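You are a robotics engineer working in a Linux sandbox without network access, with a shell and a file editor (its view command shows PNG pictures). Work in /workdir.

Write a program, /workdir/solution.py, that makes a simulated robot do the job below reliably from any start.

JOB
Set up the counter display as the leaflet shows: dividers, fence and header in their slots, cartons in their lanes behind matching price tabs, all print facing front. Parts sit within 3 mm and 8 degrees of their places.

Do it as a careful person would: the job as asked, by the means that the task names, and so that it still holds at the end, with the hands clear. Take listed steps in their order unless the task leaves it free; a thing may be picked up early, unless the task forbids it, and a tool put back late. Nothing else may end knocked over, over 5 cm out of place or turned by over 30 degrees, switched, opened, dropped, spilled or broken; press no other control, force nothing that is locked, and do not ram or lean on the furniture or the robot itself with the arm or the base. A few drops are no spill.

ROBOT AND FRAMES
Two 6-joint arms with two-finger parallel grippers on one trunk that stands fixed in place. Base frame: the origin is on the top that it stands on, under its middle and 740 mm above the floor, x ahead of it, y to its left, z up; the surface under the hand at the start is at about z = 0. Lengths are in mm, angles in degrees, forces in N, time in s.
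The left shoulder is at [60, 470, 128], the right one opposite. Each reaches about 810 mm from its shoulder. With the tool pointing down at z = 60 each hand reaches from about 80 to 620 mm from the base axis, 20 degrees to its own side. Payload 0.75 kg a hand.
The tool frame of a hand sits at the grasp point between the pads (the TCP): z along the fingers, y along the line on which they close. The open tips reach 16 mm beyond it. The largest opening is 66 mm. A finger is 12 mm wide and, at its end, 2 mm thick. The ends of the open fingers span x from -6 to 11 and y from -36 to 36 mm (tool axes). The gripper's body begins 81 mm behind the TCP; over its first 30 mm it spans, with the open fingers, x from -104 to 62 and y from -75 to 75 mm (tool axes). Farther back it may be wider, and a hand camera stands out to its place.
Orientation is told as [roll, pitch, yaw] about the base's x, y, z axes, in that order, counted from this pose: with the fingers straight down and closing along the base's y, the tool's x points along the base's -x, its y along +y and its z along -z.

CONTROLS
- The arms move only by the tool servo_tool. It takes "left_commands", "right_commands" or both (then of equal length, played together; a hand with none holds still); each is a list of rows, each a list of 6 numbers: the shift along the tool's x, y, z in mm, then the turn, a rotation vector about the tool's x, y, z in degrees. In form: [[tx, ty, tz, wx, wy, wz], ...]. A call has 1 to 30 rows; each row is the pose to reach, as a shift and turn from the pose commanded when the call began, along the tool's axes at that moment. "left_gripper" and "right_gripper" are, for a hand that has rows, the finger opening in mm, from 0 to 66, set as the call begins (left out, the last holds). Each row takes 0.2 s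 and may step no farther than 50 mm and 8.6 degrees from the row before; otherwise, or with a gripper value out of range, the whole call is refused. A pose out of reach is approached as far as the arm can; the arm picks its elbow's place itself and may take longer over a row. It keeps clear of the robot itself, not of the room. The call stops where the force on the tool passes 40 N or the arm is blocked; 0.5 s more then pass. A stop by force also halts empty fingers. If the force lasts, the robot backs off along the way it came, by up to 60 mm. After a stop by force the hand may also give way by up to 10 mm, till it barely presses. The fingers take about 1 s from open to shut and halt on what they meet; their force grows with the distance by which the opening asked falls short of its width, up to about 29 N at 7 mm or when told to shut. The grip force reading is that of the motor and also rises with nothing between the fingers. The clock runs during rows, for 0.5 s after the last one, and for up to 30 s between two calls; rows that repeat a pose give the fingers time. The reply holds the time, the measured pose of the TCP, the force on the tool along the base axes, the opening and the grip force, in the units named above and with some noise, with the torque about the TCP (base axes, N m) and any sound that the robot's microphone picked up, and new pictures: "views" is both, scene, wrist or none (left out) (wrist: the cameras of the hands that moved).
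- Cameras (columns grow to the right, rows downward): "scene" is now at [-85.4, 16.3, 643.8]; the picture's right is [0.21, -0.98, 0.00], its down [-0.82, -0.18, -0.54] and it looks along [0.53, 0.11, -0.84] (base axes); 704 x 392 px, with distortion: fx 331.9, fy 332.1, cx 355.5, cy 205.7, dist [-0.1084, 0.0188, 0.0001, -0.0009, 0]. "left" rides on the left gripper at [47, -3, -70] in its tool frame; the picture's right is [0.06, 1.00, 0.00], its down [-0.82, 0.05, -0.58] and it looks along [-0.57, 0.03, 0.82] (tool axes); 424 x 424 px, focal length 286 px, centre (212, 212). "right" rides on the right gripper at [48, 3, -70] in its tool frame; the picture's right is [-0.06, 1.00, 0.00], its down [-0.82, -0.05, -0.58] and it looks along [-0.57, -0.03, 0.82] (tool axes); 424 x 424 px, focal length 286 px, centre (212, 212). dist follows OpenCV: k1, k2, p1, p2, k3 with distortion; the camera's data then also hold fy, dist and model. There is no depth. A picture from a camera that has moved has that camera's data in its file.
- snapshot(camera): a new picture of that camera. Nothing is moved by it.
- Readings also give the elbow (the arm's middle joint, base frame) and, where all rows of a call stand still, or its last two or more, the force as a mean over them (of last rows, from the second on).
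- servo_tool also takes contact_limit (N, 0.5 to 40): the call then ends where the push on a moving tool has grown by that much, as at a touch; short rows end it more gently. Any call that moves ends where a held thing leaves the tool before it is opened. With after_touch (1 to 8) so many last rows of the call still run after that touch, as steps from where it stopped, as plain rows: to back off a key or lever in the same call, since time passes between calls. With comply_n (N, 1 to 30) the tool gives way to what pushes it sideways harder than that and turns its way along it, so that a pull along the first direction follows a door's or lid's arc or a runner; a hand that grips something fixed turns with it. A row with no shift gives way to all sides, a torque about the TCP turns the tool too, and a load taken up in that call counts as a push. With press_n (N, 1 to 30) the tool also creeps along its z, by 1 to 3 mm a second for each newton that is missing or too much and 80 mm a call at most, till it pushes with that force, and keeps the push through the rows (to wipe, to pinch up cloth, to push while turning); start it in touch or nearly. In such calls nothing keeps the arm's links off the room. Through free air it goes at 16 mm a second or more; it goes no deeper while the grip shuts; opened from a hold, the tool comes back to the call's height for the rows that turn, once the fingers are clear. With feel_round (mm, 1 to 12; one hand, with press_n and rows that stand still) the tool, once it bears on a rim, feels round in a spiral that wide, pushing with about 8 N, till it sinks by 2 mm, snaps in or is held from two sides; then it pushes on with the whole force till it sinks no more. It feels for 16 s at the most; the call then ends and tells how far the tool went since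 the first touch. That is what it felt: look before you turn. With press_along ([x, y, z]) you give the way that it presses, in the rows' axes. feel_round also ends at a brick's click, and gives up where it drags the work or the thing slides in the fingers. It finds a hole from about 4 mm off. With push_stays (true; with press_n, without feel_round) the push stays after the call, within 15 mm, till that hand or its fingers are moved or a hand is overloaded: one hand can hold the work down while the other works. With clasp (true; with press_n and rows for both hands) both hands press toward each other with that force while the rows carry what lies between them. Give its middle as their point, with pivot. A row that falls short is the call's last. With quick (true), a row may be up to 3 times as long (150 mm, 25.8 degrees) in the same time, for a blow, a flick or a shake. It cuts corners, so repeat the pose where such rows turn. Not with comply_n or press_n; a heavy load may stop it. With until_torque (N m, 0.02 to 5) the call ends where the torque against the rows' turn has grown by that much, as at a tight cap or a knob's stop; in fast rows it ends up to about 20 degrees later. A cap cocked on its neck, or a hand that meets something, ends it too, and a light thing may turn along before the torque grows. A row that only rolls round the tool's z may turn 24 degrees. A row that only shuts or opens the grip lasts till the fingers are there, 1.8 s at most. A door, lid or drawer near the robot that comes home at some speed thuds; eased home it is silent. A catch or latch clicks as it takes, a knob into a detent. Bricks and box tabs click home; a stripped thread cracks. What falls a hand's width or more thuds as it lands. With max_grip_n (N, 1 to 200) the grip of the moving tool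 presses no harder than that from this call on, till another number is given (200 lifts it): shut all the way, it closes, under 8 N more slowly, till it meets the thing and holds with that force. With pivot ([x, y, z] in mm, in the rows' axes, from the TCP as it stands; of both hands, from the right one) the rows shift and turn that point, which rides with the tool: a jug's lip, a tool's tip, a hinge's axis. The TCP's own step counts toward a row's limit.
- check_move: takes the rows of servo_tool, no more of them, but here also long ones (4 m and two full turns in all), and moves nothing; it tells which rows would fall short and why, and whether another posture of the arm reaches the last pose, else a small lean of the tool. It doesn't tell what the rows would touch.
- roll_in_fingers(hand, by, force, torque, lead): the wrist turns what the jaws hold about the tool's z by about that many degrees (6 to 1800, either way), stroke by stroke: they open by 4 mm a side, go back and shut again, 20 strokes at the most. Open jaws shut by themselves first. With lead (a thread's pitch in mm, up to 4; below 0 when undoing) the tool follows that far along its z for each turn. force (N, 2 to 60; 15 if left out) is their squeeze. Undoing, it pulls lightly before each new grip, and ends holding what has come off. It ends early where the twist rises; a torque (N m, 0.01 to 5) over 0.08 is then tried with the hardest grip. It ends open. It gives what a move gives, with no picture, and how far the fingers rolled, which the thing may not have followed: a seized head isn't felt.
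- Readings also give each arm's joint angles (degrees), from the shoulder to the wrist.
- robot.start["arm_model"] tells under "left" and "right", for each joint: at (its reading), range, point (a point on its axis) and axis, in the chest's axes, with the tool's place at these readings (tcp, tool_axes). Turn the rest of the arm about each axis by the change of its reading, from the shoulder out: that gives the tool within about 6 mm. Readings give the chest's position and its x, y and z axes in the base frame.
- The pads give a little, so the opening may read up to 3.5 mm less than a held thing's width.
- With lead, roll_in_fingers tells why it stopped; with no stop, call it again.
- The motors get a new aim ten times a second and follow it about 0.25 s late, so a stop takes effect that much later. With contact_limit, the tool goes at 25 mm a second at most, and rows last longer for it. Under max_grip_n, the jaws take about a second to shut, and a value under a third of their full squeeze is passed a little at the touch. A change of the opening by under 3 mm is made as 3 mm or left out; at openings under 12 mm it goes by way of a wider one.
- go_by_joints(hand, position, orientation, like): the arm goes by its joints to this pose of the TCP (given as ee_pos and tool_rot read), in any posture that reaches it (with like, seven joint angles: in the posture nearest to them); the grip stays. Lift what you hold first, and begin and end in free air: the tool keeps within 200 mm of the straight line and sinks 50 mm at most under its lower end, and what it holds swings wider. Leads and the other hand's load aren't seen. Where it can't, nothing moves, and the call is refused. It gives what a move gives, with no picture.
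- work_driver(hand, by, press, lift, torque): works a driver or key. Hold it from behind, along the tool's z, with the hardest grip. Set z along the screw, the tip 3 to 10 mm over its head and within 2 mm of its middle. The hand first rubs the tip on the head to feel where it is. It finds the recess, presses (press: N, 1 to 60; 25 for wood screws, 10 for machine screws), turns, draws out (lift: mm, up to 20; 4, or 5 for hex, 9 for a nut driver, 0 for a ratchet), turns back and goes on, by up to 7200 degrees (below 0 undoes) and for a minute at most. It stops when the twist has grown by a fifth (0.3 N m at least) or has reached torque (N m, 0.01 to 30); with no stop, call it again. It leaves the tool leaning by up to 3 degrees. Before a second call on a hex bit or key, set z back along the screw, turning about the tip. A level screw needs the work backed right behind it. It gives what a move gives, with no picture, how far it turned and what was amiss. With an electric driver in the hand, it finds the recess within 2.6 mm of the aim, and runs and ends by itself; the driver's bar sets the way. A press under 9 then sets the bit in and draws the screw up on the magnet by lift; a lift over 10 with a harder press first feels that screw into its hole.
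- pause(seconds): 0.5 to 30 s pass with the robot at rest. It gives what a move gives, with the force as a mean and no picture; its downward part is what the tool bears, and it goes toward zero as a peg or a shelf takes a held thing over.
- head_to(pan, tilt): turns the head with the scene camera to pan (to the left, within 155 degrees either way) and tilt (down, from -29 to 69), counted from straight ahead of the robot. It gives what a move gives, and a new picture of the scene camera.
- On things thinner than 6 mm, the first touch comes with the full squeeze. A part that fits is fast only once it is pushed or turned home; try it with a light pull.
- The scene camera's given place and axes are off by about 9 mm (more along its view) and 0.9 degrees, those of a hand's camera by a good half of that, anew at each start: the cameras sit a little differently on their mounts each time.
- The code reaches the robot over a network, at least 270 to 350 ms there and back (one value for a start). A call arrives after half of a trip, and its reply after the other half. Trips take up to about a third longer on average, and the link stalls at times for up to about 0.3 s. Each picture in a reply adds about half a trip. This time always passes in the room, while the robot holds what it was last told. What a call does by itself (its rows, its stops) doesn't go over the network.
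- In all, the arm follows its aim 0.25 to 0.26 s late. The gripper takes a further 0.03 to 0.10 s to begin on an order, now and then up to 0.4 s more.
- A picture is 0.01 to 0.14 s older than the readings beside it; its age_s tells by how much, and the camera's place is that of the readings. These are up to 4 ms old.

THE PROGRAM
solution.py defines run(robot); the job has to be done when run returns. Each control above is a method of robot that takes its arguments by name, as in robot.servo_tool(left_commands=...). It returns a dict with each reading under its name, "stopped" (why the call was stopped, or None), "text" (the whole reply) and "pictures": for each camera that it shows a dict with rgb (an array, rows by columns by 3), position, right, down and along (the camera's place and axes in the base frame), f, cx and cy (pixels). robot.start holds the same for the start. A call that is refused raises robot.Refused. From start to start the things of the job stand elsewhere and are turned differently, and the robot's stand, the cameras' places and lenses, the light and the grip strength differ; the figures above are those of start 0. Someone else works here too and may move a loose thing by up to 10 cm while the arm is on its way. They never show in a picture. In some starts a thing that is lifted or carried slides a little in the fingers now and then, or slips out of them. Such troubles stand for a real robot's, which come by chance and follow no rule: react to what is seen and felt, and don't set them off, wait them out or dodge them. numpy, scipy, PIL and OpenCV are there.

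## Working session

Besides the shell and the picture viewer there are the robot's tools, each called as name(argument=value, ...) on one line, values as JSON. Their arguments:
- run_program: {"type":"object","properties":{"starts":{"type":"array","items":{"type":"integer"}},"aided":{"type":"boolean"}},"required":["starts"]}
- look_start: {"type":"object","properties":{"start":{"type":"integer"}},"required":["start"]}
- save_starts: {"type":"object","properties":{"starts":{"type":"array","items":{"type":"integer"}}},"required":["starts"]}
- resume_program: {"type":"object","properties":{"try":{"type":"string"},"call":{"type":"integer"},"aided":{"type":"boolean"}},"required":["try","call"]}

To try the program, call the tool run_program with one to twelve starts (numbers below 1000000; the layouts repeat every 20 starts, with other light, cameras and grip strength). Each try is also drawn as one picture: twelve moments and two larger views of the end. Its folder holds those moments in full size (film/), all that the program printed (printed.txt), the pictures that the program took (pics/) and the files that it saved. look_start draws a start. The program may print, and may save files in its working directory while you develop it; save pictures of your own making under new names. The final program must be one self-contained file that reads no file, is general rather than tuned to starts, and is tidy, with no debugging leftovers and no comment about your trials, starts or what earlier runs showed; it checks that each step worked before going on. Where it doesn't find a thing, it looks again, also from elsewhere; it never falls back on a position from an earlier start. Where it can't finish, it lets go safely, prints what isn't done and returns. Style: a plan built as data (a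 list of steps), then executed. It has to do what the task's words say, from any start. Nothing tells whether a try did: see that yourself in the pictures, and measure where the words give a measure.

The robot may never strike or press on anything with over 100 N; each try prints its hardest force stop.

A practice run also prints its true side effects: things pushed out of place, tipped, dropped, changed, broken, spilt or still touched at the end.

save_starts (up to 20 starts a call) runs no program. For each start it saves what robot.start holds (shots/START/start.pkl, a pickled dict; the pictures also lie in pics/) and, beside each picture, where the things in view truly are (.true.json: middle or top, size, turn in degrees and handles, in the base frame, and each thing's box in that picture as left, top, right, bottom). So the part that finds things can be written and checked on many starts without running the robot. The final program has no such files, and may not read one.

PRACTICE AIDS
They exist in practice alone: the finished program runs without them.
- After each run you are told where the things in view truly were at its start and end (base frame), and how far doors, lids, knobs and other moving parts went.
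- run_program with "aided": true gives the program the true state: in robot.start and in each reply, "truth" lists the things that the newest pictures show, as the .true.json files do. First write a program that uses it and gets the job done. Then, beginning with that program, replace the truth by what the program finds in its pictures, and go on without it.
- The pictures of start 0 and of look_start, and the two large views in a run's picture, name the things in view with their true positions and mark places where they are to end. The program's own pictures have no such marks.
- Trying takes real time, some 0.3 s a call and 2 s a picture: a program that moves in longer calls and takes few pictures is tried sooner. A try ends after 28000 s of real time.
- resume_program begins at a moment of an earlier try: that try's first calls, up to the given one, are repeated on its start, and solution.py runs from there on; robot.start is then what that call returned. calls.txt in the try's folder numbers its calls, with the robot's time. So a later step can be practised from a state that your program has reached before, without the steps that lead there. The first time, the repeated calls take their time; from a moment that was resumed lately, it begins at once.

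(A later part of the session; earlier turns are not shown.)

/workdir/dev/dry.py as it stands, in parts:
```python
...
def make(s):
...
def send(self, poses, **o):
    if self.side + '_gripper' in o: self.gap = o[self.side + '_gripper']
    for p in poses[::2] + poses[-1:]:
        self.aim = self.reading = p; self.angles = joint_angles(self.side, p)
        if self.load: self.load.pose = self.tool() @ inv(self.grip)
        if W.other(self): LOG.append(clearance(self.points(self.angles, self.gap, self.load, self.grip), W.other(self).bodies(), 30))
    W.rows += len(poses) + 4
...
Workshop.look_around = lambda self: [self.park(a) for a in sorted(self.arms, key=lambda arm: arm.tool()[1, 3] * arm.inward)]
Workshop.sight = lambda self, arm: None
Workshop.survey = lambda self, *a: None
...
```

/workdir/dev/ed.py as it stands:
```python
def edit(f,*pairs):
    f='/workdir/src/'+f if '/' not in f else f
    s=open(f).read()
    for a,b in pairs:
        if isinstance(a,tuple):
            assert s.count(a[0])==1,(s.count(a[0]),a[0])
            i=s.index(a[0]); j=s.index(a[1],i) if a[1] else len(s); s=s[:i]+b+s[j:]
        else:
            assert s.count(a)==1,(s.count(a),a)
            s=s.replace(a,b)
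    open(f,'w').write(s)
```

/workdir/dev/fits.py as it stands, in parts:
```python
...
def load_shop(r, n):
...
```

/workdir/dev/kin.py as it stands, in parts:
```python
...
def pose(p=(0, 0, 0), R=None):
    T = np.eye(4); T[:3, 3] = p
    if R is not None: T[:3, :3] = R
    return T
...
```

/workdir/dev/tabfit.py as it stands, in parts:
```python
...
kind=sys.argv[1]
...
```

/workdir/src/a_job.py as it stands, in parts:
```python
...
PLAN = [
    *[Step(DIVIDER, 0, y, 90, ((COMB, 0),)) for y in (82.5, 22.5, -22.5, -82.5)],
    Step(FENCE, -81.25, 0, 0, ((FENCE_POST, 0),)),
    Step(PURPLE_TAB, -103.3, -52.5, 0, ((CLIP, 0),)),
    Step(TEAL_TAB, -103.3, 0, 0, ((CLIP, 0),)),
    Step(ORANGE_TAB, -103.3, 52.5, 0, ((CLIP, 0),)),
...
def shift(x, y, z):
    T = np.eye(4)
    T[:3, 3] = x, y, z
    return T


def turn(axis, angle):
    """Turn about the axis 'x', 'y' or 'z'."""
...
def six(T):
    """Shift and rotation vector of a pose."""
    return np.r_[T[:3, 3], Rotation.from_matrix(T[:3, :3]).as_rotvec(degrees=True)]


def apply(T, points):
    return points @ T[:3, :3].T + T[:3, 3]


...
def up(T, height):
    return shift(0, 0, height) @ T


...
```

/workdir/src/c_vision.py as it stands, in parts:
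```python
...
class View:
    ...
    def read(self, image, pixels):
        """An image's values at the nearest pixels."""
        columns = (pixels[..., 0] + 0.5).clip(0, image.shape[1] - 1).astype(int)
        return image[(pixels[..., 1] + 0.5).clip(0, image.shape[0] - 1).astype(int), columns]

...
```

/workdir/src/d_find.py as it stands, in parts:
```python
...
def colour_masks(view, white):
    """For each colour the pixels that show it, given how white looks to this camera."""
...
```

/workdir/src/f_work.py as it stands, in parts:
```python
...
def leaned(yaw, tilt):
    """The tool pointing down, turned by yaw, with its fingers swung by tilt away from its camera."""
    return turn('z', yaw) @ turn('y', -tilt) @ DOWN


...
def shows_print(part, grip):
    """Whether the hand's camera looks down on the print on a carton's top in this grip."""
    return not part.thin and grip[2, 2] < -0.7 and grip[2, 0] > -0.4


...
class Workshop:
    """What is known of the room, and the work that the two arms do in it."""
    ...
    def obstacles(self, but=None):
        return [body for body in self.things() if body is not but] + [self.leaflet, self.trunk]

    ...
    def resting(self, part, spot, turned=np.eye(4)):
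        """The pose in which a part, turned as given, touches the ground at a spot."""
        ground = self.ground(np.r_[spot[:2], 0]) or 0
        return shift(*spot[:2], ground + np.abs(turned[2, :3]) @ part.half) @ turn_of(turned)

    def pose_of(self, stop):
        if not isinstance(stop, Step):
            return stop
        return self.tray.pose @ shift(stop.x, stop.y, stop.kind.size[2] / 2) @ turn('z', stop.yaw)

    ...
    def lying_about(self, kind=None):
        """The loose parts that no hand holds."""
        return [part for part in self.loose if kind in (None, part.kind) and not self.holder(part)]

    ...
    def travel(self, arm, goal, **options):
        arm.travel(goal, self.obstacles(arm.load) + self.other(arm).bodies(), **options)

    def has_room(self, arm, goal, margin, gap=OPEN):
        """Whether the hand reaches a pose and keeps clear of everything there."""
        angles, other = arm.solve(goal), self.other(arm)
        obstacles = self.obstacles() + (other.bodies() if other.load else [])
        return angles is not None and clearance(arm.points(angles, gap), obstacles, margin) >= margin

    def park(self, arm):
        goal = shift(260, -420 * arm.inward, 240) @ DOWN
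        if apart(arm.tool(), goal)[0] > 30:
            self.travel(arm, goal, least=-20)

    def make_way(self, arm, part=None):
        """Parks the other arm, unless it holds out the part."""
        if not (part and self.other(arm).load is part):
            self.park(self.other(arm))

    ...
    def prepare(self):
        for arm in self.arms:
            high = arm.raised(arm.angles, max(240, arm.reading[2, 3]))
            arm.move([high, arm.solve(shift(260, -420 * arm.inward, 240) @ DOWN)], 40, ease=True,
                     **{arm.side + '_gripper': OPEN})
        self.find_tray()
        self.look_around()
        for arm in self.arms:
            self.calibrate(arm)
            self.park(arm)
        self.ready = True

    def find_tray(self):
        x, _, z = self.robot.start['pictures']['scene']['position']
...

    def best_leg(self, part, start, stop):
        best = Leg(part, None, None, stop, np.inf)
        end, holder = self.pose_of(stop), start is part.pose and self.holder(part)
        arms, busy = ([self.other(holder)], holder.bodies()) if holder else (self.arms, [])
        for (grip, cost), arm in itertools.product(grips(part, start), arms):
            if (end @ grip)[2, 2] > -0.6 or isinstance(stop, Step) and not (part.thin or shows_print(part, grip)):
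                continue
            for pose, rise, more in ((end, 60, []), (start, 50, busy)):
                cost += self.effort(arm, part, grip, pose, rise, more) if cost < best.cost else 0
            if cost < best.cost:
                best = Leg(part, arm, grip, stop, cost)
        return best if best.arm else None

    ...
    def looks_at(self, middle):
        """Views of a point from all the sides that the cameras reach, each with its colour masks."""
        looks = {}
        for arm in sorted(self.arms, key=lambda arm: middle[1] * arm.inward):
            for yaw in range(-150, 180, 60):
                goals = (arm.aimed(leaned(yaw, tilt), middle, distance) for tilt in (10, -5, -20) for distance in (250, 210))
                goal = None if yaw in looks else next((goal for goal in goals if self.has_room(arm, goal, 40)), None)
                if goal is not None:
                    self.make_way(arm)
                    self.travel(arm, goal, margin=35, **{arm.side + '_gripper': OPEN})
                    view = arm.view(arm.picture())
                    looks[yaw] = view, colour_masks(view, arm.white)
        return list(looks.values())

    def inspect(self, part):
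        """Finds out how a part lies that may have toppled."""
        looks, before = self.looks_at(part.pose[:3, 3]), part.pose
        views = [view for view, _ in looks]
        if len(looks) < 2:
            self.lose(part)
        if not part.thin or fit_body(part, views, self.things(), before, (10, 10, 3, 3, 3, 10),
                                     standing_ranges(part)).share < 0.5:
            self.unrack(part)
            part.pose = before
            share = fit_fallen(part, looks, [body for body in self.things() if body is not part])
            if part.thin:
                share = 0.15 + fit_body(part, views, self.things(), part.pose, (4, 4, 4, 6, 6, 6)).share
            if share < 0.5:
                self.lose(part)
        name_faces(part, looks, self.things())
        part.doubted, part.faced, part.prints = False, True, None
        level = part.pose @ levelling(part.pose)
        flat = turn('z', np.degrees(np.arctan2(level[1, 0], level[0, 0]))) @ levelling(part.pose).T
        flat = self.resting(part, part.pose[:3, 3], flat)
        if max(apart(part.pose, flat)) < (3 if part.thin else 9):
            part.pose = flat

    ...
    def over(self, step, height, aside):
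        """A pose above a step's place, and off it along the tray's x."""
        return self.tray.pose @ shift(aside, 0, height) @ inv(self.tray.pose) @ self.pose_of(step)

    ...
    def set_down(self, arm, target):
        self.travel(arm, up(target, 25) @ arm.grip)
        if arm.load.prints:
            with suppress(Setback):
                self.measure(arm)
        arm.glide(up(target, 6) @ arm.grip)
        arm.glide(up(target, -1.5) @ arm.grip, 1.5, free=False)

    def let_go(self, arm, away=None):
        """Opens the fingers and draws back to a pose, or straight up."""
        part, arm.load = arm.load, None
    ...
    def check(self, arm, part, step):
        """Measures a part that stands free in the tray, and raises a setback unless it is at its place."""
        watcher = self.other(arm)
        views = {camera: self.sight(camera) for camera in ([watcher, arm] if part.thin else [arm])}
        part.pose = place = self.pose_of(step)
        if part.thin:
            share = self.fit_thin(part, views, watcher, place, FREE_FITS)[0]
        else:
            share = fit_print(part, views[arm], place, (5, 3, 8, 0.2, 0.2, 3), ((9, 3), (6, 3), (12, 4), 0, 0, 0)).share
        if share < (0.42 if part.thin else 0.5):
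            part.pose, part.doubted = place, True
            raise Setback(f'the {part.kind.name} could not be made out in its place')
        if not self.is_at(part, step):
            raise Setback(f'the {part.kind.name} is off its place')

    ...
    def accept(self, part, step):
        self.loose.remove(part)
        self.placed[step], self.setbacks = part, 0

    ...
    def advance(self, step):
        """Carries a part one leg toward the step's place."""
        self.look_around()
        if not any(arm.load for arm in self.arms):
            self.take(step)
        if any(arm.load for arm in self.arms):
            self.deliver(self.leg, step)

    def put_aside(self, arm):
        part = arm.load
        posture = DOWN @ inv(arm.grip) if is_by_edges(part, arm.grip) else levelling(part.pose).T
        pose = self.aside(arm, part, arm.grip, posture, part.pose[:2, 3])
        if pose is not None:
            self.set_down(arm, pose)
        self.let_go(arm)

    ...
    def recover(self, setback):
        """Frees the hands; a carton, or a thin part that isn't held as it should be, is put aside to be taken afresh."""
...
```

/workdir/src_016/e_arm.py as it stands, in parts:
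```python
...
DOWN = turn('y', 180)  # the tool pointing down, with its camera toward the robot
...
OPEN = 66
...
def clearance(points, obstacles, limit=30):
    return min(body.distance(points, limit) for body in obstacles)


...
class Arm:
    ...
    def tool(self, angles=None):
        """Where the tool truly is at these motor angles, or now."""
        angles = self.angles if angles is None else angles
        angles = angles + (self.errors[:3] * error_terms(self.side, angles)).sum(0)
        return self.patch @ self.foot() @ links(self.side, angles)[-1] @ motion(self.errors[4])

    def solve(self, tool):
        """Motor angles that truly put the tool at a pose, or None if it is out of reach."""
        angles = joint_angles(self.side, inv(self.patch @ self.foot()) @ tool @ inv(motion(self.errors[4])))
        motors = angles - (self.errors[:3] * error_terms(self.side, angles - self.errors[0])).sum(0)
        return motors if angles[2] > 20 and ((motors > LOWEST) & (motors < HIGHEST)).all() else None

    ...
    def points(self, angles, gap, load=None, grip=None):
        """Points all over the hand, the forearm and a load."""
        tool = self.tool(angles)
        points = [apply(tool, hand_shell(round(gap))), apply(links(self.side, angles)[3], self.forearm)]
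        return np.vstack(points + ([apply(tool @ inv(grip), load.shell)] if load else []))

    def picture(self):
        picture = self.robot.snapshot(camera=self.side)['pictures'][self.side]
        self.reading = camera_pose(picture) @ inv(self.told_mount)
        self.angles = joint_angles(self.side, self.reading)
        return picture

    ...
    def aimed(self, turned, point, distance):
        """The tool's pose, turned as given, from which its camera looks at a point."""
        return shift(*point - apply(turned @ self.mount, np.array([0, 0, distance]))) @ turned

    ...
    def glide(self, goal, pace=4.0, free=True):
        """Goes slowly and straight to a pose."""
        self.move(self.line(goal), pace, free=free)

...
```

View /workdir/pics/f.png

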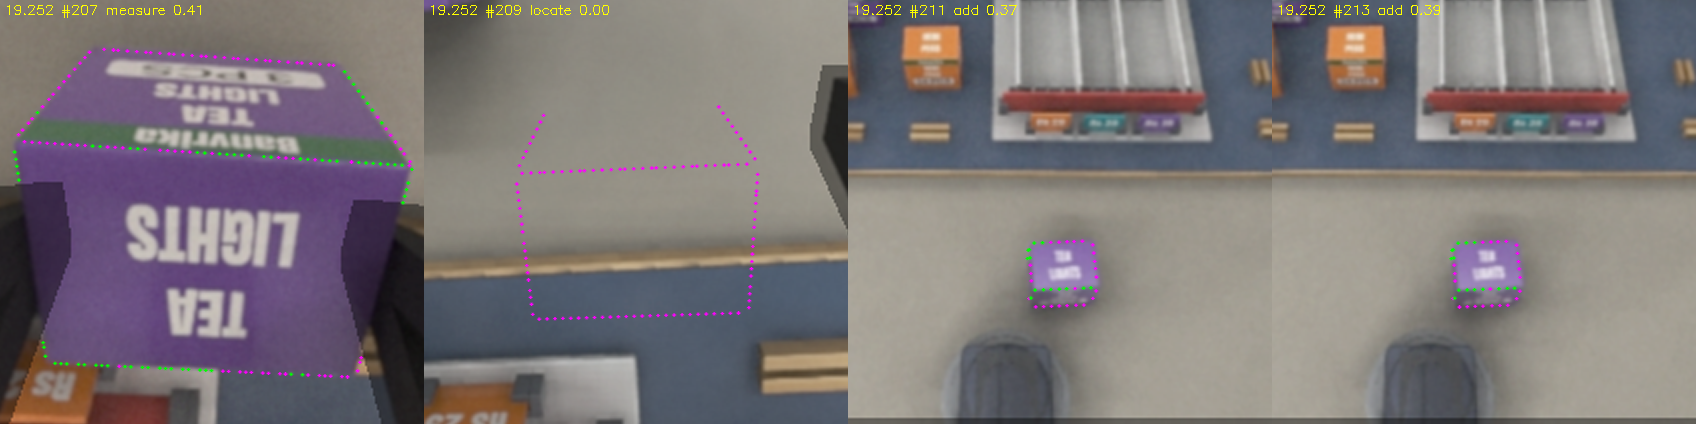

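View /workdir/runs/019_start252/film.png

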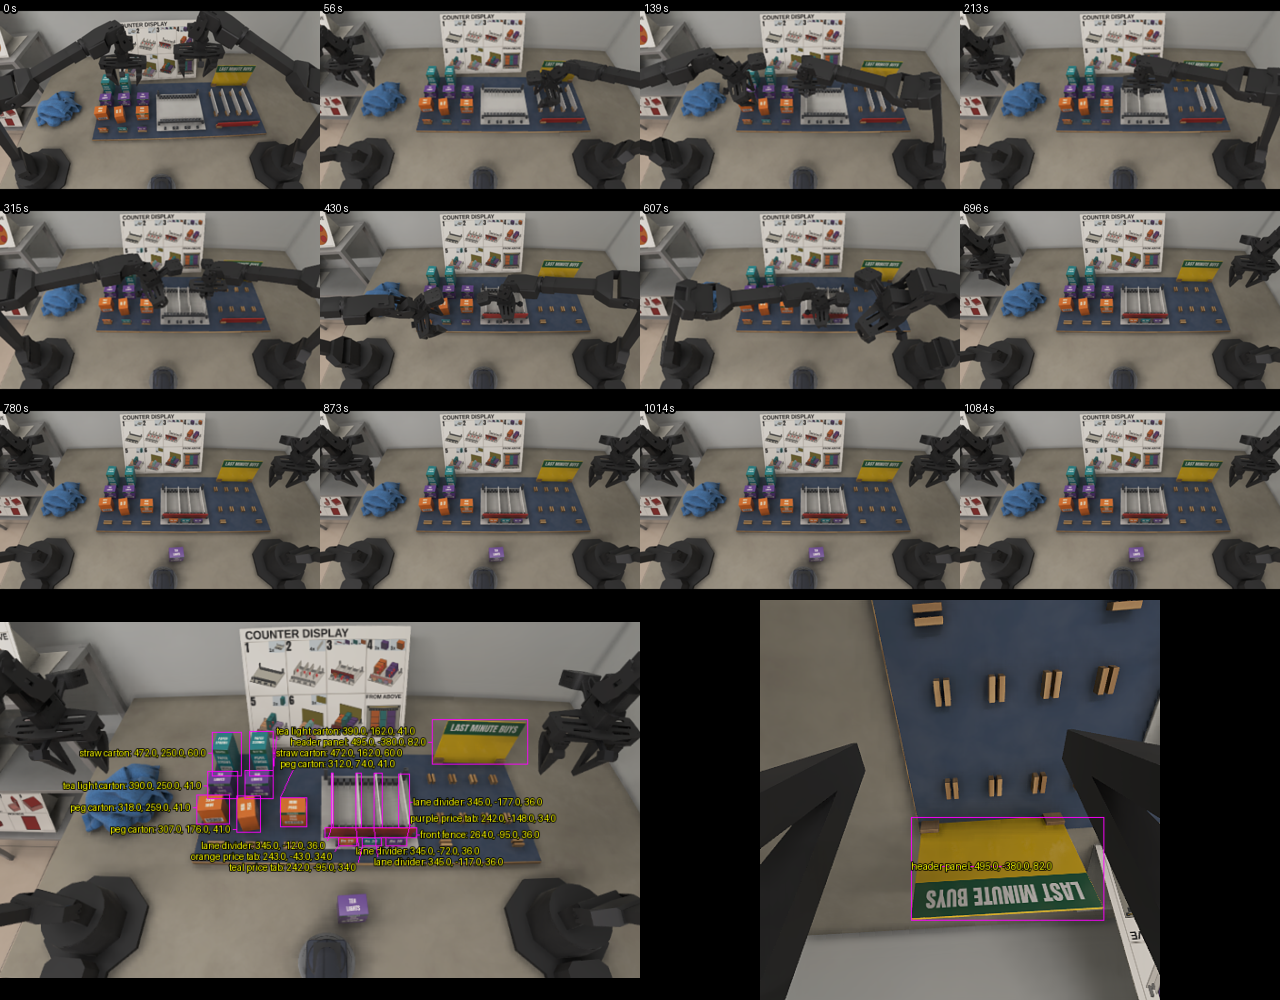

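```bash
cd /workdir/dev; ./tr 19.232 170 | awk '/PLACED 14/{f=1} f' | grep 'check\|SETBACK\|FORGET\|LEG\|INSP\|PICKED' | tail -n +8 | cut -c1-140; ./tr 19.232 170 | awk -F'[[ ]' '$2>=1070 && $2<=1135' | grep -v ' cam \| tray '
```

```text
[721 1562s] LEG straw carton ('right', 'final', 0, 'yaw -0 tilt -0') cpu 134
[733 1584s] PICKED straw carton right 38.2 False
[758 1622s] #375 body check straw carton P0.9 moved [1.3 -1.2 -2.5 0.0 0.2 0.0] at [-28.4 -1.2 44.9 0.0 0.2 0.0]
[758 1622s] SETBACK the straw carton is off its place
[763 1632s] LEG straw carton ('right', 'final', 1, 'yaw -0 tilt -0') cpu 139
[775 1654s] PICKED straw carton right 38.2 False
[801 1694s] #391 body check straw carton P0.9 moved [1.9 -2.5 -1.8 0.1 0.1 -0.4] at [-27.8 -2.5 45.6 0.1 0.1 -0.4]
[801 1694s] SETBACK the straw carton is off its place
[806 1705s] LEG straw carton ('right', 'final', 3, 'yaw -0 tilt -10') cpu 143
[818 1726s] PICKED straw carton right 38.2 False
[844 1765s] #407 body check straw carton P0.9 moved [-0.7 0.7 -2.2 0.1 0.2 0.2] at [-30.5 0.7 45.2 0.1 0.2 0.2]
[844 1765s] SETBACK the straw carton is off its place
[849 1775s] LEG straw carton ('right', 'final', 0, 'yaw -0 tilt -0') cpu 147
[858 1794s] PICKED straw carton right 38.2 False
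[882 1831s] #423 body check straw carton P0.9 moved [2.7 -0.9 -3.6 0.0 0.2 0.8] at [-27.0 -0.9 43.8 0.0 0.2 0.8]
[882 1831s] SETBACK the straw carton is off its place
[887 1842s] LEG straw carton ('right', 'final', 3, 'yaw -0 tilt -0') cpu 152
[898 1863s] PICKED straw carton right 38.2 False
[921 1898s] #439 body check straw carton P0.8 moved [5.1 -2.3 -5.6 0.1 0.2 -0.0] at [-24.6 -2.3 41.8 0.1 0.2 -0.0]
[921 1898s] SETBACK the straw carton is off its place
[926 1908s] LEG straw carton ('right', 'final', 9, 'yaw -0 tilt -0') cpu 156
[937 1929s] PICKED straw carton right 38.2 False
[978 2018s] #465 body check straw carton P0.9 moved [4. 0.1 -4.8 0.0 0.5 0.5] at [-25.8 0.1 42.6 0.0 0.5 0.5]
[978 2018s] SETBACK the straw carton is off its place
[983 2029s] LEG straw carton ('right', 'final', 5, 'yaw -0 tilt -0') cpu 163
[995 2051s] PICKED straw carton right 38.2 False
[1028 2108s] #485 body check straw carton P0.9 moved [4.5 -0.6 -5.9 0.0 0.2 1.4] at [-25.2 -0.6 41.5 0.0 0.2 1.4]
[1028 2108s] SETBACK the straw carton is off its place
[1033 2118s] LEG straw carton ('right', 'final', 7, 'yaw -0 tilt -0') cpu 168
[1044 2139s] PICKED straw carton right 38.2 False
[1076 2196s] #505 body check straw carton P0.9 moved [5.9 0.1 -6.5 -0.0 0.1 0.1] at [-23.8 0.1 40.9 -0.0 0.1 0.1]
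[1076 2196s] SETBACK the straw carton is off its place
[1081 2207s] LEG straw carton ('right', 'final', 9, 'yaw -0 tilt -0') cpu 174
[1092 2228s] PICKED straw carton right 38.2 False
[1116 2264s] SETBACK the straw carton did not go all the way down
[1125 2285s] LEG straw carton ('right', 'final', 0, 'yaw -0 tilt -0') cpu 179
[1135 2305s] PICKED straw carton right 38.2 False
[1158 2340s] SETBACK the straw carton did not go all the way down
[1167 2361s] LEG straw carton ('right', 'final', 0, 'yaw -0 tilt -0') cpu 184
[1178 2382s] PICKED straw carton right 38.2 False
[1200 2418s] SETBACK the straw carton did not go all the way down
[1209 2438s] LEG straw carton ('right', 'final', 0, 'yaw -0 tilt -0') cpu 189
[1220 2459s] PICKED straw carton right 38.2 False
[1247 2501s] #569 body check straw carton P0.5 moved [14.2 -0.2 -3.6 -0.0 1.3 0.2] at [-15.5 -0.2 43.8 -0.0 1.3 0.2]
[1247 2501s] SETBACK the straw carton is off its place
[1252 2511s] LEG straw carton ('right', 'final', 9, 'yaw 180 tilt 10') cpu 194
[1255 2523s] SETBACK the straw carton is not where it was
[1274 2584s] INSPECTED straw carton [331.3 -88.6 73.3] [[0.97, -0.02, -0.2], [0.02, 1.0, 0.0], [0.23, -0.01, 0.9]]
[1285 2615s] PICKED straw carton right 38.2 False
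[1071 2190s] settle right [-0.0 -0.8 0.0 0.0 -0.0 0.2]
[1072 2191s] glide right [-0.5 0.2 -0.1 -0.0 0.2 -0.3] F [0.2 0.2 0.2]
[1073 2191s] #503 body measure straw carton P0.9 moved [0.7 0.0 0.0 0.3 -3.6 -0.1] at [-28.8 -0.1 47.2 -0.4 -3.5 -0.4]
[1075 2196s] glide right [-2.7 0.6 -3.3 -0.2 0.2 -0.3] F [0.6 0.5 -2.5]
[1076 2196s] #505 body check straw carton P0.9 moved [5.9 0.1 -6.5 -0.0 0.1 0.1] at [-23.8 0.1 40.9 -0.0 0.1 0.1]
[1076 2196s] SETBACK the straw carton is off its place
[1078 2200s] glide right [-3.6 -0.4 -1.6 -0.0 0.1 -0.2] F [1.3 0.8 -1.4]
[1081 2207s] LEG straw carton ('right', 'final', 9, 'yaw -0 tilt -0') cpu 174
[1083 2212s] #507 body locate straw carton P0.8 moved [0.5 -0.2 -0.1 -0.0 1.0 -0.0] at [-23.3 -0.0 40.8 -0.1 1.1 0.0]
[1085 2214s] #508 body locate straw carton P0.9 moved [-1.7 0.1 0.5 -0.2 -0.4 0.0] at [-25.0 0.1 41.4 -0.3 0.7 0.0]
[1089 2221s] settle right [-0.3 -0.7 -0.4 -0.2 -0.0 0.0]
[1091 2224s] #509 body locate straw carton P0.9 moved [1.0 -0.8 0.7 0.0 0.0 -0.1] at [-24.3 -1.7 42.2 -0.6 0.9 0.0]
[1092 2228s] glide right [-1.1 -1.2 -2.5 -0.3 0.5 0.2] F [0.9 0.7 -1.5]
[1092 2228s] PICKED straw carton right 38.2 False
[1095 2231s] #511 body measure straw carton P0.9 moved [0.0 0.0 0.0 0.0 -0.4 -0.0] at [-36.4 -0.3 151.0 -0.2 -0.4 -0.2]
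[1098 2235s] settle right [-0.1 -0.3 0.9 0.1 -0.1 0.1]
[1099 2238s] glide right [0.2 0.2 0.4 0.4 -0.0 0.1] F [0.8 0.4 1.9]
[1100 2238s] #513 body measure straw carton P0.9 moved [-0. 0. 0. 0.0 -0.0 -0.] at [-36.4 0.3 135.5 0.3 -0.1 0.1]
[1104 2246s] settle right [-0.7 -0.6 -0.9 -0.2 0.2 0.1]
[1105 2249s] glide right [0.2 0.4 0.0 -0.0 0.1 0.0] F [1. 0.2 0.9]
[1106 2249s] #515 body measure straw carton P0.9 moved [0.0 0.0 -0.0 0.0 0. 0.0] at [-34.5 0.0 76.5 -0.0 0.1 0.0]
[1108 2253s] settle right [-0.2 0.2 -0.3 0.0 -0.0 0.1]
[1109 2256s] glide right [2.4 0.0 2.3 0.3 -0.3 -0.3] F [2.3 2. 4.6]
[1110 2256s] #517 body measure straw carton P0.9 moved [-0.4 0.1 -0.1 0.3 1.9 0.1] at [-26.3 0.0 56.5 0.0 1.5 -0.4]
[1114 2262s] settle right [4.4 -0.7 1.6 0.2 -0.6 -0.4]
[1115 2264s] glide right [5.0 -0.9 3.4 0.0 -0.6 -0.2] F [4.5 0.9 9.5]
[1116 2264s] #519 body measure straw carton P0.9 moved [-3.7 0.2 -2.1 0.5 9.4 -0.0] at [-26.8 -1.1 53.7 -0.5 8.7 -0.1]
[1116 2264s] SETBACK the straw carton did not go all the way down
[1119 2271s] #521 body measure straw carton P0.9 moved [-0.2 -0.0 -0.3 -0.1 0.2 0.1] at [-188.8 -12.5 54.3 -0.7 -0.1 0.]
[1121 2275s] glide right [0.6 -0.8 1.6 -0.1 -0.3 0.0] F [-0.8 -2. 9.9]
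[1123 2279s] glide right [-0.7 -0.7 -2.9 -0.5 -0.4 0.1] F [-0.1 0.8 -2.9]
[1125 2285s] LEG straw carton ('right', 'final', 0, 'yaw -0 tilt -0') cpu 179
[1127 2290s] #523 body locate straw carton P0.7 moved [2.8 -0.3 1.0 -0.1 0.6 0.3] at [-182.4 -11.5 31.1 -0.2 0.2 0.5]
[1129 2292s] #524 body locate straw carton P0.9 moved [-3.1 0.1 1.4 -0.2 -0.6 -0.0] at [-185.5 -11.4 32.6 -0.4 -0.3 0.4]
[1132 2298s] settle right [-0.6 0.0 -0.2 -0.1 0.0 -0.1]
[1134 2302s] #525 body locate straw carton P0.9 moved [0.8 -0.8 0.8 0.0 0.0 -0.0] at [-184.3 -12.0 34.8 -0.5 -0.3 0.2]
[1135 2305s] glide right [-0.0 -1.0 -1.9 -0.2 -0.0 -0.1] F [0.8 0.4 -2.4]
[1135 2305s] PICKED straw carton right 38.2 False
```

```bash
cd /workdir/dev; for s in 222 226 227 228 230 232 235 236 237 239 256; do echo -n "$s: "; ./tr 19.$s 200 | grep 'PLACED.*carton' | sed 's/.*carton \[//' | awk '{printf "(%.1f %.1f %.1f) ", $1,$2,$3}'; echo; done; for s in 232 235; do ./tr 19.$s 170 | grep -B7 -A16 'could not be made out' | grep -v ' cam \| tray ' | cut -c1-150; echo; done
```

```text
222: (-0.6 0.6 -0.0) (-0.2 0.5 0.4) (0.3 -0.2 0.0) (-0.5 0.5 0.4) (0.1 -0.3 0.6) (-0.6 -0.4 0.5) (0.1 -0.7 -0.2) (-0.6 1.1 0.0) 
226: (0.1 0.5 0.3) (-0.2 0.3 0.4) (-1.4 -0.5 0.4) (-1.8 0.4 0.5) (-0.2 0.0 0.6) (-1.4 -1.1 0.4) (-0.9 -0.3 -0.2) (-0.2 0.8 -0.1) 
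227: (-0.6 0.5 0.2) (0.0 0.3 0.5) (-0.2 0.1 0.1) (-0.8 -0.1 0.4) (0.2 -0.5 0.7) (-1.1 -0.9 0.2) (-0.8 -0.7 -0.1) (-1.3 -0.4 0.0) 
228: (-0.0 0.2 0.3) (0.0 0.6 0.0) (-0.2 -0.0 -0.0) (-0.2 -1.0 0.1) (-0.0 -0.0 0.0) (-0.4 0.7 0.0) (-0.2 -2.0 -0.1) (-0.0 -0.5 0.0) 
230: (-1.4 0.4 0.3) (0.1 -0.2 0.4) (0.4 0.8 0.1) (-0.4 1.0 0.3) (-0.4 0.6 0.3) (-1.8 -1.0 -0.0) (-0.1 1.2 -0.2) (-0.8 0.8 -0.1) 
232: (-0.0 1.2 0.4) (-0.3 -0.1 0.3) (0.4 -0.6 0.2) (-0.5 1.4 0.3) (0.1 1.4 0.5) (-0.2 0.5 -0.0) (0.0 1.7 -0.7) 
235: (-1.2 0.5 0.0) (-0.5 -1.6 0.4) (0.0 -0.0 -0.0) (-0.5 -1.1 0.1) (-0.1 -0.7 0.3) (-1.6 0.0 0.0) (-0.1 0.0 -0.1) (-1.1 -0.1 -0.0) 
236: (-0.1 1.1 0.4) (-0.3 -1.0 0.7) (-0.0 0.0 0.0) (-0.5 -0.3 0.2) (-0.3 -0.3 0.5) (-1.4 -0.9 0.4) (-0.9 -0.8 -0.3) (-0.9 -0.6 -0.4) 
237: (0.2 1.0 -0.3) (0.7 0.5 -0.3) (-0.7 0.9 -0.5) (-0.4 -0.2 0.4) (0.0 0.3 0.3) (-1.0 -0.1 0.0) (0.1 0.5 -0.1) (0.1 1.0 -0.9) 
239: (0.0 0.8 0.2) (0.7 0.2 0.1) (-0.9 0.9 0.8) (-0.3 -1.0 0.5) (0.2 -0.9 0.4) (-0.1 -0.2 0.3) (-0.1 1.3 -0.1) (-1.2 0.9 -0.2) 
256: (0.0 1.5 0.5) (-0.2 0.6 0.5) (-1.4 0.6 0.0) (-1.2 -1.5 0.1) (-0.2 -0.2 0.5) (-0.6 -0.6 0.0) (-0.1 -0.7 -0.3) (-0.6 -0.7 -0.2) 
[288 665s] #185 body fit_thin teal tab 0.4 20 moved [-1.0 -0.0 -1.5 -0.0 5.2 -0.0] at [-103.8 2.0 18.8 5.4 -0.0 -0.2]
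[290 670s] glide left [-0.9 1.2 -0.5 0. 0.0 -0.1] F [0.8 -0.3 -2.2]
[292 670s] #189 body fit_thin teal tab 0.2 29 moved [1.2 0.3 0.4 -0.3 0.4 0.4] at [-102.0 0.3 16.4 -0.3 0.4 0.4]
[292 670s] #190 body fit_thin teal tab 0.3 36 moved [0.6 0.1 0.9 -0.9 1.7 1.0] at [-102.6 0.1 16.9 -0.9 1.7 1.0]
[292 670s] SETBACK the teal tab could not be made out in its place
[294 675s] glide left [-0.2 0.8 -0.8 0.1 0.0 0.0] F [0.7 -0.8 -2.1]
[314 742s] #192 body inspect teal tab 0.5 119 moved [1.0 0.1 -0.0 -0.4 2.0 0.2] at [-102.2 0.1 15.9 -0.4 2.0 0.2]
[314 742s] faces [[1.0, 0.0, -0.0], [-0.0, 1.0, -0.0], [0.04, 0.01, 1.0]]
[314 742s] INSPECTED teal tab [264.1 -89.5 33.6] [[1.0, 0.0, 0.0], [-0.0, 1.0, 0.0], [0.0, 0.0, 1.0]]
[314 742s] PLACED 6 teal tab [1.0 0.1 0. 0. 0. 0.2]
[317 752s] LEG orange tab ('left', 'final', 24, 'yaw -90 tilt -0') cpu 68
[319 758s] #194 body locate orange tab 0.6 44 moved [0.6 5.5 -0.3 0. -1.3 0.3] at [-105.7 340.7 10.1 0. -1.3 0.3]
[319 758s] print side 1.0
[319 758s] LEG orange tab ('left', 'final', 24, 'yaw -90 tilt -0') cpu 68
[321 764s] #195 body locate orange tab 0.9 52 moved [0.3 0.3 -0.1 0.1 1.7 0.1] at [-105.4 341.0 9.9 0.1 0.3 0.4]
[323 766s] #196 body locate orange tab 0.2 18 moved [-0.0 -0.6 -0.0 0.0 -0.0 -0.1] at [-105.5 340.4 9.9 0.1 0.3 0.3]
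[326 772s] settle left [0.1 0.3 -0.6 0.0 0.2 0.1]
[328 777s] glide left [0.2 -0.6 0.2 -0.6 -0.5 -0.1] F [0.3 -0.5 -2.]
[328 777s] PICKED orange tab left 2.0 False

[254 588s] #165 body fit_thin teal tab 0.2 13 moved [0.0 -0.0 -0.3 0.0 -1.7 -0.0] at [-104.2 -0.9 18.3 -1.6 -0.0 -0.2]
[256 593s] glide left [-0.4 1.2 -1.4 0.0 -0.0 -0.3] F [0.7 -0.9 -2.]
[258 593s] #169 body fit_thin teal tab 0.4 45 moved [0.9 -0.1 0.5 0.5 1.4 0.3] at [-102.3 -0.1 16.5 0.5 1.4 0.3]
[258 593s] #170 body fit_thin teal tab 0.2 32 moved [0.0 -0.9 1.3 -2.2 0.1 -0.8] at [-103.2 -0.9 17.3 -2.2 0.1 -0.8]
[258 593s] SETBACK the teal tab could not be made out in its place
[260 598s] glide left [-0.1 -0.3 -1.8 0.0 0.0 -0.2] F [0.9 -0.7 -2.]
[280 664s] #172 body inspect teal tab 0.5 114 moved [0.6 -0.3 0.4 0.1 1.6 -0.4] at [-102.6 -0.3 16.4 0.1 1.6 -0.4]
[280 664s] faces [[1.0, -0.01, -0.0], [0.01, 1.0, 0.0], [0.03, -0.0, 1.0]]
[280 664s] INSPECTED teal tab [227.6 -42.3 33.6] [[1.0, -0.01, 0.0], [0.01, 1.0, 0.0], [0.0, 0.0, 1.0]]
[280 664s] PLACED 6 teal tab [0.6 -0.3 0. 0. 0. -0.4]
[283 674s] LEG orange tab ('left', 'final', 19, 'yaw -90 tilt -0') cpu 66
[285 680s] #174 body locate orange tab 0.5 34 moved [-0.9 1.2 -0.4 -0.2 -1.6 -1.0] at [-105.9 340.0 9.9 -0.2 -1.6 -1.0]
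[285 680s] print side 1.0
[285 680s] LEG orange tab ('left', 'final', 20, 'yaw -90 tilt -0') cpu 66
[288 689s] #175 body locate orange tab 0.9 40 moved [0.8 0.6 -0.0 0.0 1.3 0.5] at [-105.0 340.7 9.8 -0.2 -0.2 -0.4]
[290 692s] #176 body locate orange tab 0.3 26 moved [0.0 0.6 -0.1 0.0 -0.0 0.3] at [-105.0 341.3 9.7 -0.1 -0.2 -0.1]
[294 698s] settle left [0.0 -0.2 1.0 -0.3 -0.2 0.1]
[296 704s] glide left [-0.4 0.5 0.1 -0.2 -0.3 -0.1] F [0.3 -0.7 -2.5]
[296 704s] PICKED orange tab left 1.8 False
```

```bash
cd /workdir/dev; ls /workdir/runs/019_start252/*.pkl | head -30 | tr '\n' ' '; cat dryfall.py; python - <<'EOF'
from fits import *
w=load_shop('19.252',330)
for a in w.arms: print(a.side,a.errors[3],a.errors[0])
p=[p for p in w.loose if p.doubted][0]; print(p.pose[:3,3])
for tr in (0,1):
  if tr: w.trunk.pose=shift(*np.mean([a.errors[3][:3] for a in w.arms],0))
  for arm in w.arms:
    for yaw in range(-150,180,30):
        row=[]
        for tilt in (25,10,-5,-20,-35):
            for dist in (250,210):
                g=arm.aimed(leaned(yaw,tilt),p.pose[:3,3],dist); q=arm.solve(g)
                row.append(' --' if q is None else '%3d'%clearance(arm.points(q,OPEN),w.obstacles(),60))
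        print(arm.side[0],'%4d'%yaw,' '.join(row))
EOF
```

```text
/workdir/runs/019_start252/shop123.pkl /workdir/runs/019_start252/shop164.pkl /workdir/runs/019_start252/shop198.pkl /workdir/runs/019_start252/shop239.pkl /workdir/runs/019_start252/shop272.pkl /workdir/runs/019_start252/shop303.pkl /workdir/runs/019_start252/shop325.pkl /workdir/runs/019_start252/shop327.pkl /workdir/runs/019_start252/shop33.pkl /workdir/runs/019_start252/shop330.pkl /workdir/runs/019_start252/shop333.pkl /workdir/runs/019_start252/shop337.pkl /workdir/runs/019_start252/shop340.pkl /workdir/runs/019_start252/shop344.pkl /workdir/runs/019_start252/shop347.pkl /workdir/runs/019_start252/shop351.pkl /workdir/runs/019_start252/shop354.pkl /workdir/runs/019_start252/shop358.pkl /workdir/runs/019_start252/shop361.pkl /workdir/runs/019_start252/shop365.pkl /workdir/runs/019_start252/shop368.pkl /workdir/runs/019_start252/shop372.pkl /workdir/runs/019_start252/shop375.pkl /workdir/runs/019_start252/shop379.pkl /workdir/runs/019_start252/shop382.pkl /workdir/runs/019_start252/shop386.pkl /workdir/runs/019_start252/shop389.pkl /workdir/runs/019_start252/shop393.pkl /workdir/runs/019_start252/shop396.pkl /workdir/runs/019_start252/shop4.pkl from dry import *
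import dry
rng=np.random.default_rng(int(sys.argv[1]))
for trial in range(int(sys.argv[2])):
    s=int(rng.choice([0,13,3,12])); W=dry.W=make(s); W.rows=0; W.ready=True; t=time.time()
    for a in W.arms: a.send([shift(260, -420 * a.inward, 240) @ DOWN])
    teal=rng.random()<0.3; n=14 if teal else int(rng.choice([8,9,11]))
    for st in PLAN[:n]:
        p=W.lying_about(st.kind)[-1]; p.pose=W.pose_of(st); W.accept(p,st)
    st=PLAN[n]; p=W.lying_about(st.kind)[-1]
    while True:
        Q=QUARTER_TURNS[rng.integers(24)]
        if Q[2,2]>0.9: continue
        lane=rng.random()<0.3
        if lane: p.pose=W.tray.pose@shift(rng.uniform(-40,40),rng.choice([-52.5,0,52.5]),0)@Q
        else: p.pose=shift(rng.uniform(150,470),rng.uniform(-120,330),0)@turn('z',rng.uniform(0,360))@Q
        p.pose=up(W.resting(p,p.pose[:3,3],p.pose),0.1)
        if clearance(apply(p.pose,p.shell),W.obstacles(p),5)>0 and (lane or not W.in_tray(p)): break
    print('\nL%d'%s,p.kind.name[:4],'lane' if lane else '',p.pose[:3,3].round(),'top',p.pose[:3,2].round(1),end='')
    for k in range(5):
        if not W.has_fallen(p): break
        try: W.advance(st)
        except Setback as e: print(' !',e,end=''); W.recover(e)
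    print(' ->','FALLEN' if W.has_fallen(p) else 'ok','%.0fs'%(time.time()-t),end='')
left [-19.22  -6.52   0.8    0.2   -0.24  -0.01] [-0.06  0.17 -0.43 -0.19  0.72  0.84]
right [-30.54  -5.6    0.01  -0.46   0.35   0.04] [ 0.36 -0.07 -0.37 -1.44 -1.88 -0.67]
[ 76.75 -54.08  29.  ]
l -150  45  35  14  -9 -11  -9 -41 -41  --  --
l -120  28  12   0  -8 -27 -35 -37 -36  --  --
l  -90  -7  -8 -14 -42 -40 -44  -- -44  --  --
l  -60 -44 -44 -44 -44 -44 -44 -35 -28  --  --
l  -30 -44 -44 -44 -44 -44 -44 -35 -29  --  --
l    0 -44 -44 -44 -44 -42 -44 -41 -32  11  11
l   30  --  --  --  --  -- -30 -30 -31  -7  -7
l   60  --  --  --  --  -- -18 -24 -24 -24 -25
l   90  --  --  --  --  --  --  --  --  --  --
l  120  --  --  --  --  -- -27 -38 -43 -42 -43
l  150  --  --  --  --  -- -34 -44 -44 -44 -44
r -150  --  28  33   7   4   0 -27 -33 -31 -32
r -120  --  --  --   6  -7 -19 -24 -26 -25 -26
r  -90  --  --  --  --  --  --  --  --  -3  -3
r  -60  --  --  -- -44 -44 -44 -41 -32   1   2
r  -30 -44 -44 -44 -44 -44 -44 -42 -34   8   9
r    0 -44 -44 -44 -44 -44 -44 -43 -38   7   8
r   30  10  -5 -14 -27 -43 -39 -42 -40 -18 -17
r   60  53  24   2  -2  -2 -16 -36 -35  --  --
r   90  60  47  23  -4  -5  -4 -20 -31  --  --
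r  120  58  58  38   9 -15 -34 -42 -41  -- -44
r  150  41  32  46  18  -9 -25 -44 -44 -44 -44
l -150  45  39  39  15  -3  -4 -16 -25  --  --
l -120  53  37  24  13  -2 -10 -24 -22  --  --
l  -90  17  -2  -8 -25 -27 -25  -- -25  --  --
l  -60 -25 -43 -44 -44 -44 -43 -27 -20  --  --
l  -30 -44 -44 -44 -44 -44 -42 -22 -15  --  --
l    0 -44 -44 -44 -44 -42 -40 -17  -9  36  36
l   30  --  --  --  --  -- -25 -24 -26  17  17
l   60  --  --  --  --  -- -10 -11 -12  -3  -5
l   90  --  --  --  --  --  --  --  --  --  --
l  120  --  --  --  --  --  -3 -13 -20 -41 -41
l  150  --  --  --  --  -- -17 -43 -44 -44 -44
r -150  --  28  58  32   8   7  -3 -12 -26 -27
r -120  --  --  --  29  17   5 -11 -13 -11 -12
r  -90  --  --  --  --  --  --  --  --  -7  -6
r  -60  --  --  -- -42 -41 -44 -33 -25  19  18
r  -30 -44 -44 -44 -44 -44 -44 -27 -19  26  27
r    0 -44 -44 -44 -43 -44 -41 -24 -23  32  32
r   30   4 -11 -20 -33 -34 -35 -37 -36   6   7
r   60  47  19  12  14  -5 -22 -21 -22  --  --
r   90  60  46  25  20  18  10 -26 -24  --  --
r  120  58  58  46  20  -1 -10 -24 -28  -- -43
r  150  41  32  60  36   1 -14 -43 -44 -44 -44
```

```bash
cd /workdir/dev; python - <<'EOF'
from ed import edit
edit('f_work.py',
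("""            self.park(arm)
        self.ready = True
""","""            self.park(arm)
        self.trunk.pose = shift(*np.mean([arm.errors[3, :3] for arm in self.arms], 0))
        self.ready = True
"""),
(("        looks = {}\n","    def inspect("),
'''        looks, arms = {}, sorted(self.arms, key=lambda arm: middle[1] * arm.inward)
        for margin, arm, yaw in itertools.product((40, 22), arms, range(-150, 180, 60)):
            if yaw not in looks and (margin == 40 or len(looks) < 4):
                goals = (arm.aimed(leaned(yaw, tilt), middle, distance)
                         for tilt in (10, -5, -20, 25, -35) for distance in (250, 210))
                goal = next((goal for goal in goals if self.has_room(arm, goal, margin)), None)
                if goal is not None:
                    self.make_way(arm)
                    self.travel(arm, goal, margin=margin - 5, **{arm.side + '_gripper': OPEN})
                    view = arm.view(arm.picture())
                    looks[yaw] = view, colour_masks(view, arm.white)
        return list(looks.values())

'''),
("""        arm.glide(up(target, -1.5) @ arm.grip, 1.5, free=False)

""","""        arm.glide(up(target, -1.5) @ arm.grip, 1.5, free=False)
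        part.pose, part.prints = up(part.pose, target[2, 3] - part.pose[2, 3]), None

"""),
("""        self.travel(arm, up(target, 25) @ arm.grip)
        if arm.load.prints:
""","""        part = arm.load
        self.travel(arm, up(target, 25) @ arm.grip)
        if part.prints:
"""),
("""(12, 4), 0, 0, 0)).share
        if share <""","""(12, 4), 0, 0, 0)).share
            ray, high = apply(part.pose, part.half * (0, 0, 1)) - views[arm].pose[:3, 3], (part.pose - place)[2, 3]
            if high < 3:  # it stands on the floor, which tells its distance better than the size of its print does
                part.pose = shift(*-high * ray / ray[2]) @ part.pose
        if share <"""),
)
open('drynear.py','w').write('''from dry import *
import dry
rng=np.random.default_rng(int(sys.argv[1]))
L['colour_masks']=lambda *a: None
L['print_side']=lambda *a: 1
def insp(w,p):
    print(' looks',len(w.looks_at(p.pose[:3,3])),end=''); p.doubted=False
Workshop.inspect=insp
for trial in range(int(sys.argv[2])):
    s=int(rng.choice([12,12,3])); W=dry.W=make(s); W.rows=0; W.ready=True; t=time.time()
    for a in W.arms: a.send([shift(260, -420 * a.inward, 240) @ DOWN])
    teal=rng.random()<0.4; n=15 if teal else 10
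    for st in PLAN[:n]:
        p=W.lying_about(st.kind)[-1]; p.pose=W.pose_of(st); W.accept(p,st)
    st=PLAN[n]; p=W.lying_about(st.kind)[-1]
    while True:
        a=rng.uniform(0,6.3); r=rng.uniform(70,100)
        p.pose=up(W.resting(p,np.array([165+r*np.cos(a),r*np.sin(a),0]),turn('z',rng.uniform(0,360))),0.1)
        if clearance(apply(p.pose,p.shell),W.obstacles(p),5)>0 and p.pose[0,3]<150: break
    p.doubted=True
    print('\\nL%d'%s,p.kind.name[:4],p.pose[:3,3].round(),'yaw %.0f'%six(p.pose)[5],end='')
    for k in range(5):
        if st in W.placed: break
        try: W.advance(st)
        except Setback as e: print(' !',e,end=''); W.recover(e)
    print(' ->','ok' if st in W.placed else 'FAIL','%.0fs'%(time.time()-t),end='')
''')
EOF
(timeout 550 python drynear.py 1 16 > /tmp/a.txt & timeout 550 python drynear.py 2 16 > /tmp/b.txt; wait); cut -c1-230 /tmp/a.txt /tmp/b.txt
```

```text
L12 tea  [81. 43. 29.] yaw 147 looks 3 | tea r y180 t38 c38 

L3 stra [86. 41. 48.] yaw -12 looks 3 | str r y-0 t30 c37  ! a place is out of the right arm's reach | str r y-0 t-0 c0 Traceback (most recent call last):
  File "/workdir/dev/drynear.py", line 24, in <module>
    try: W.advance(st)
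         ~~~~~~~~~^^^^
  File "main", line 1875, in advance
  File "main", line 1862, in deliver
  File "main", line 1798, in check
AttributeError: 'NoneType' object has no attribute 'pose'
Traceback (most recent call last):
  File "/workdir/dev/drynear.py", line 24, in <module>
    try: W.advance(st)
         ~~~~~~~~~^^^^
  File "main", line 1875, in advance
  File "main", line 1862, in deliver
  File "main", line 1798, in check
AttributeError: 'NoneType' object has no attribute 'pose'
```

```bash
cd /workdir/dev; python - <<'EOF'
from ed import edit
edit('f_work.py',
("""            if (end @ grip)[2, 2] > -0.6 or isinstance(stop, Step) and not (part.thin or shows_print(part, grip)):
                continue
""","""            if (end @ grip)[2, 2] > -0.6 or isinstance(stop, Step) and not self.can_insert(arm, part, grip, stop):
                continue
"""),
("""    def best_leg(self, part, start, stop):
""","""    def can_insert(self, arm, part, grip, step):
        rim, aside = step.gates[0]
        return (part.thin or shows_print(part, grip)) and arm.solve(self.over(step, rim + 20, aside) @ grip) is not None

    def best_leg(self, part, start, stop):
"""))
s=open('dry.py').read()
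s=s.replace("Workshop.sight = lambda self, arm: None","Workshop.sight = lambda self, arm: type('V',(),dict(pose=arm.tool()@arm.mount))")
open('dry.py','w').write(s)
EOF
(timeout 550 python drynear.py 1 20 > /tmp/a.txt & timeout 550 python drynear.py 2 20 > /tmp/b.txt; wait); cut -c1-230 /tmp/a.txt /tmp/b.txt
```

```text
L12 tea  [81. 43. 29.] yaw 147 looks 3 | tea r y180 t38 c38  -> ok 7s
L12 tea  [120.  82.  29.] yaw 109 looks 4 | tea r y-0 t-10 c17  -> ok 2s
L12 stra [102.  43.  48.] yaw 94 looks 4 | str l y-90 t10 c80 [160.   0.] | str r y-0 t-0 c0  -> ok 6s
L12 tea  [149.  83.  29.] yaw -7 looks 6 | tea r y-0 t-0 c23  -> ok 2s
L3 tea  [ 89. -21.  29.] yaw 58 looks 3 | tea r y-90 t30 c105 [160. -40.] | tea r y-0 t-0 c10  -> ok 6s
L3 tea  [92. -8. 29.] yaw -136 looks 3 | tea r y180 t38 c40  ! no view of the tea light carton | tea r y180 t38 c52  ! no view of the tea light carton | tea r y180 t38 c64  ! no view of the tea light carton | tea r y180 t38 c76  !
L12 tea  [95. 18. 29.] yaw -129 looks 3 | tea l y90 t38 c124 [160. -40.] ! no view of the tea light carton | tea l y90 t38 c136 [160. -40.] ! no view of the tea light carton | tea l y90 t38 c148 [160. -40.] ! no view of the tea li
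L3 tea  [101. -44.  29.] yaw -58 looks 4 | tea r y-0 t30 c23  -> ok 3s
L12 tea  [128. -86.  29.] yaw 69 looks 5 | tea r y-0 t-0 c10  -> ok 1s
L12 tea  [148. -94.  29.] yaw 101 looks 6 | tea r y-0 t-0 c10  -> ok 2s
L12 tea  [106. -38.  29.] yaw -118 looks 4 | tea r y90 t20 c91 [160. -20.] | tea r y-0 t-0 c10  -> ok 6s
L12 tea  [139. -71.  29.] yaw 143 looks 5 | tea r y180 t20 c17  -> ok 2s
L12 stra [100.  34.  48.] yaw -132 looks 4 | str l y90 t38 c95 [150.  40.] ! no view of the straw carton | str l y90 t38 c107 [150.  40.] ! no view of the straw carton | str l y-90 t-30 c112 [160.   0.] | str r y-0 t-0 c0  -> ok 1
L12 stra [118.  72.  48.] yaw 71 looks 4 | str l y180 t-20 c37 [160.   0.] | str r y-0 t-0 c0  -> ok 5s
L3 stra [106.  58.  48.] yaw -121 looks 4 | str l y180 t38 c12  -> ok 2s
L3 tea  [ 84. -50.  29.] yaw -98 looks 3 | tea r y90 t30 c97 [160. -40.] | tea r y-0 t-0 c10  -> ok 7s
L12 tea  [115.  54.  29.] yaw 73 looks 4 | tea l y180 t-20 c47 [160. -20.] | tea r y-0 t-0 c10  -> ok 6s
L12 stra [133.  73.  48.] yaw -152 looks 5 | str r y180 t-10 c16  ! no view of the straw carton | str r y180 t-10 c28  ! no view of the straw carton | str r y180 t-10 c40  ! no view of the straw carton | str r y180 t-10 c52  ! no 
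L12 tea  [139.  89.  29.] yaw -171 looks 6 | tea r y180 t-10 c31  ! no view of the tea light carton | tea r y180 t-10 c43  ! no view of the tea light carton | tea r y180 t-10 c55  ! no view of the tea light carton | tea l y-0 t-20
L3 stra [102. -65.  48.] yaw -172 looks 4 | str r y180 t20 c6  -> ok 2s

L3 stra [86. 41. 48.] yaw -12 looks 3 | str l y-0 t30 c39 [160.   0.] | str r y-0 t-0 c0  -> ok 4s
L12 tea  [106.  47.  29.] yaw 125 looks 4 | tea r y180 t38 c35  -> ok 7s
L12 tea  [125. -87.  29.] yaw -128 looks 5 | tea r y180 t-0 c16  -> ok 4s
L12 tea  [119.  72.  29.] yaw 78 looks 4 | tea l y180 t-10 c43 [170.   0.] | tea r y-0 t-0 c10  -> ok 4s
L12 stra [141. -80.  48.] yaw -37 looks 6 | str r y-0 t-0 c1  -> ok 1s
L12 tea  [90. 65. 29.] yaw -147 looks 4 | tea r y180 t10 c45  ! no view of the tea light carton | tea r y180 t10 c57  ! no view of the tea light carton | tea r y180 t10 c69  ! no view of the tea light carton | tea r y180 t10 c81  
L12 tea  [107. -45.  29.] yaw 7 looks 4 | tea r y-0 t10 c13  -> ok 3s
L3 tea  [104. -59.  29.] yaw -23 looks 4 | tea r y-0 t10 c13  -> ok 2s
L3 tea  [103. -58.  29.] yaw -13 looks 4 | tea r y-0 t10 c13  -> ok 2s
L3 stra [134. -81.  48.] yaw 15 looks 5 | str r y-0 t-0 c0  -> ok 1s
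L3 tea  [135.  65.  29.] yaw 140 looks 5 | tea r y-0 t-10 c13  -> ok 2s
L12 stra [ 96. -11.  48.] yaw 53 looks 3 | str l y180 t-45 c61 [160.   0.] | str r y-0 t-0 c0  -> ok 4s
L3 tea  [136.  84.  29.] yaw 103 looks 5 | tea r y-0 t-10 c13  -> ok 2s
L12 tea  [ 79. -37.  29.] yaw 23 looks 3 | tea r y-0 t38 c23  -> ok 3s
L3 tea  [118. -85.  29.] yaw -48 looks 4 | tea r y-0 t-0 c16  -> ok 1s
L12 tea  [102.  54.  29.] yaw -70 looks 4 | tea r y90 t10 c95 [170.   0.] | tea r y-0 t-0 c10  -> ok 6s
L3 tea  [ 87. -62.  29.] yaw 16 looks 4 | tea r y-0 t30 c23  -> ok 3s
L3 tea  [ 80. -34.  29.] yaw 69 looks 3 | tea r y-90 t30 c105 [160. -40.] | tea r y-0 t-0 c10  -> ok 6s
L12 stra [129. -67.  48.] yaw 93 looks 5 | str r y-0 t-0 c6  -> ok 1s
L12 tea  [107.  70.  29.] yaw 31 looks 4 | tea r y-0 t-0 c25  ! no view of the tea light carton | tea r y-0 t-0 c37  ! no view of the tea light carton | tea l y-0 t20 c46 [170.   0.] | tea r y-0 t-0 c10  -> ok 4s
```

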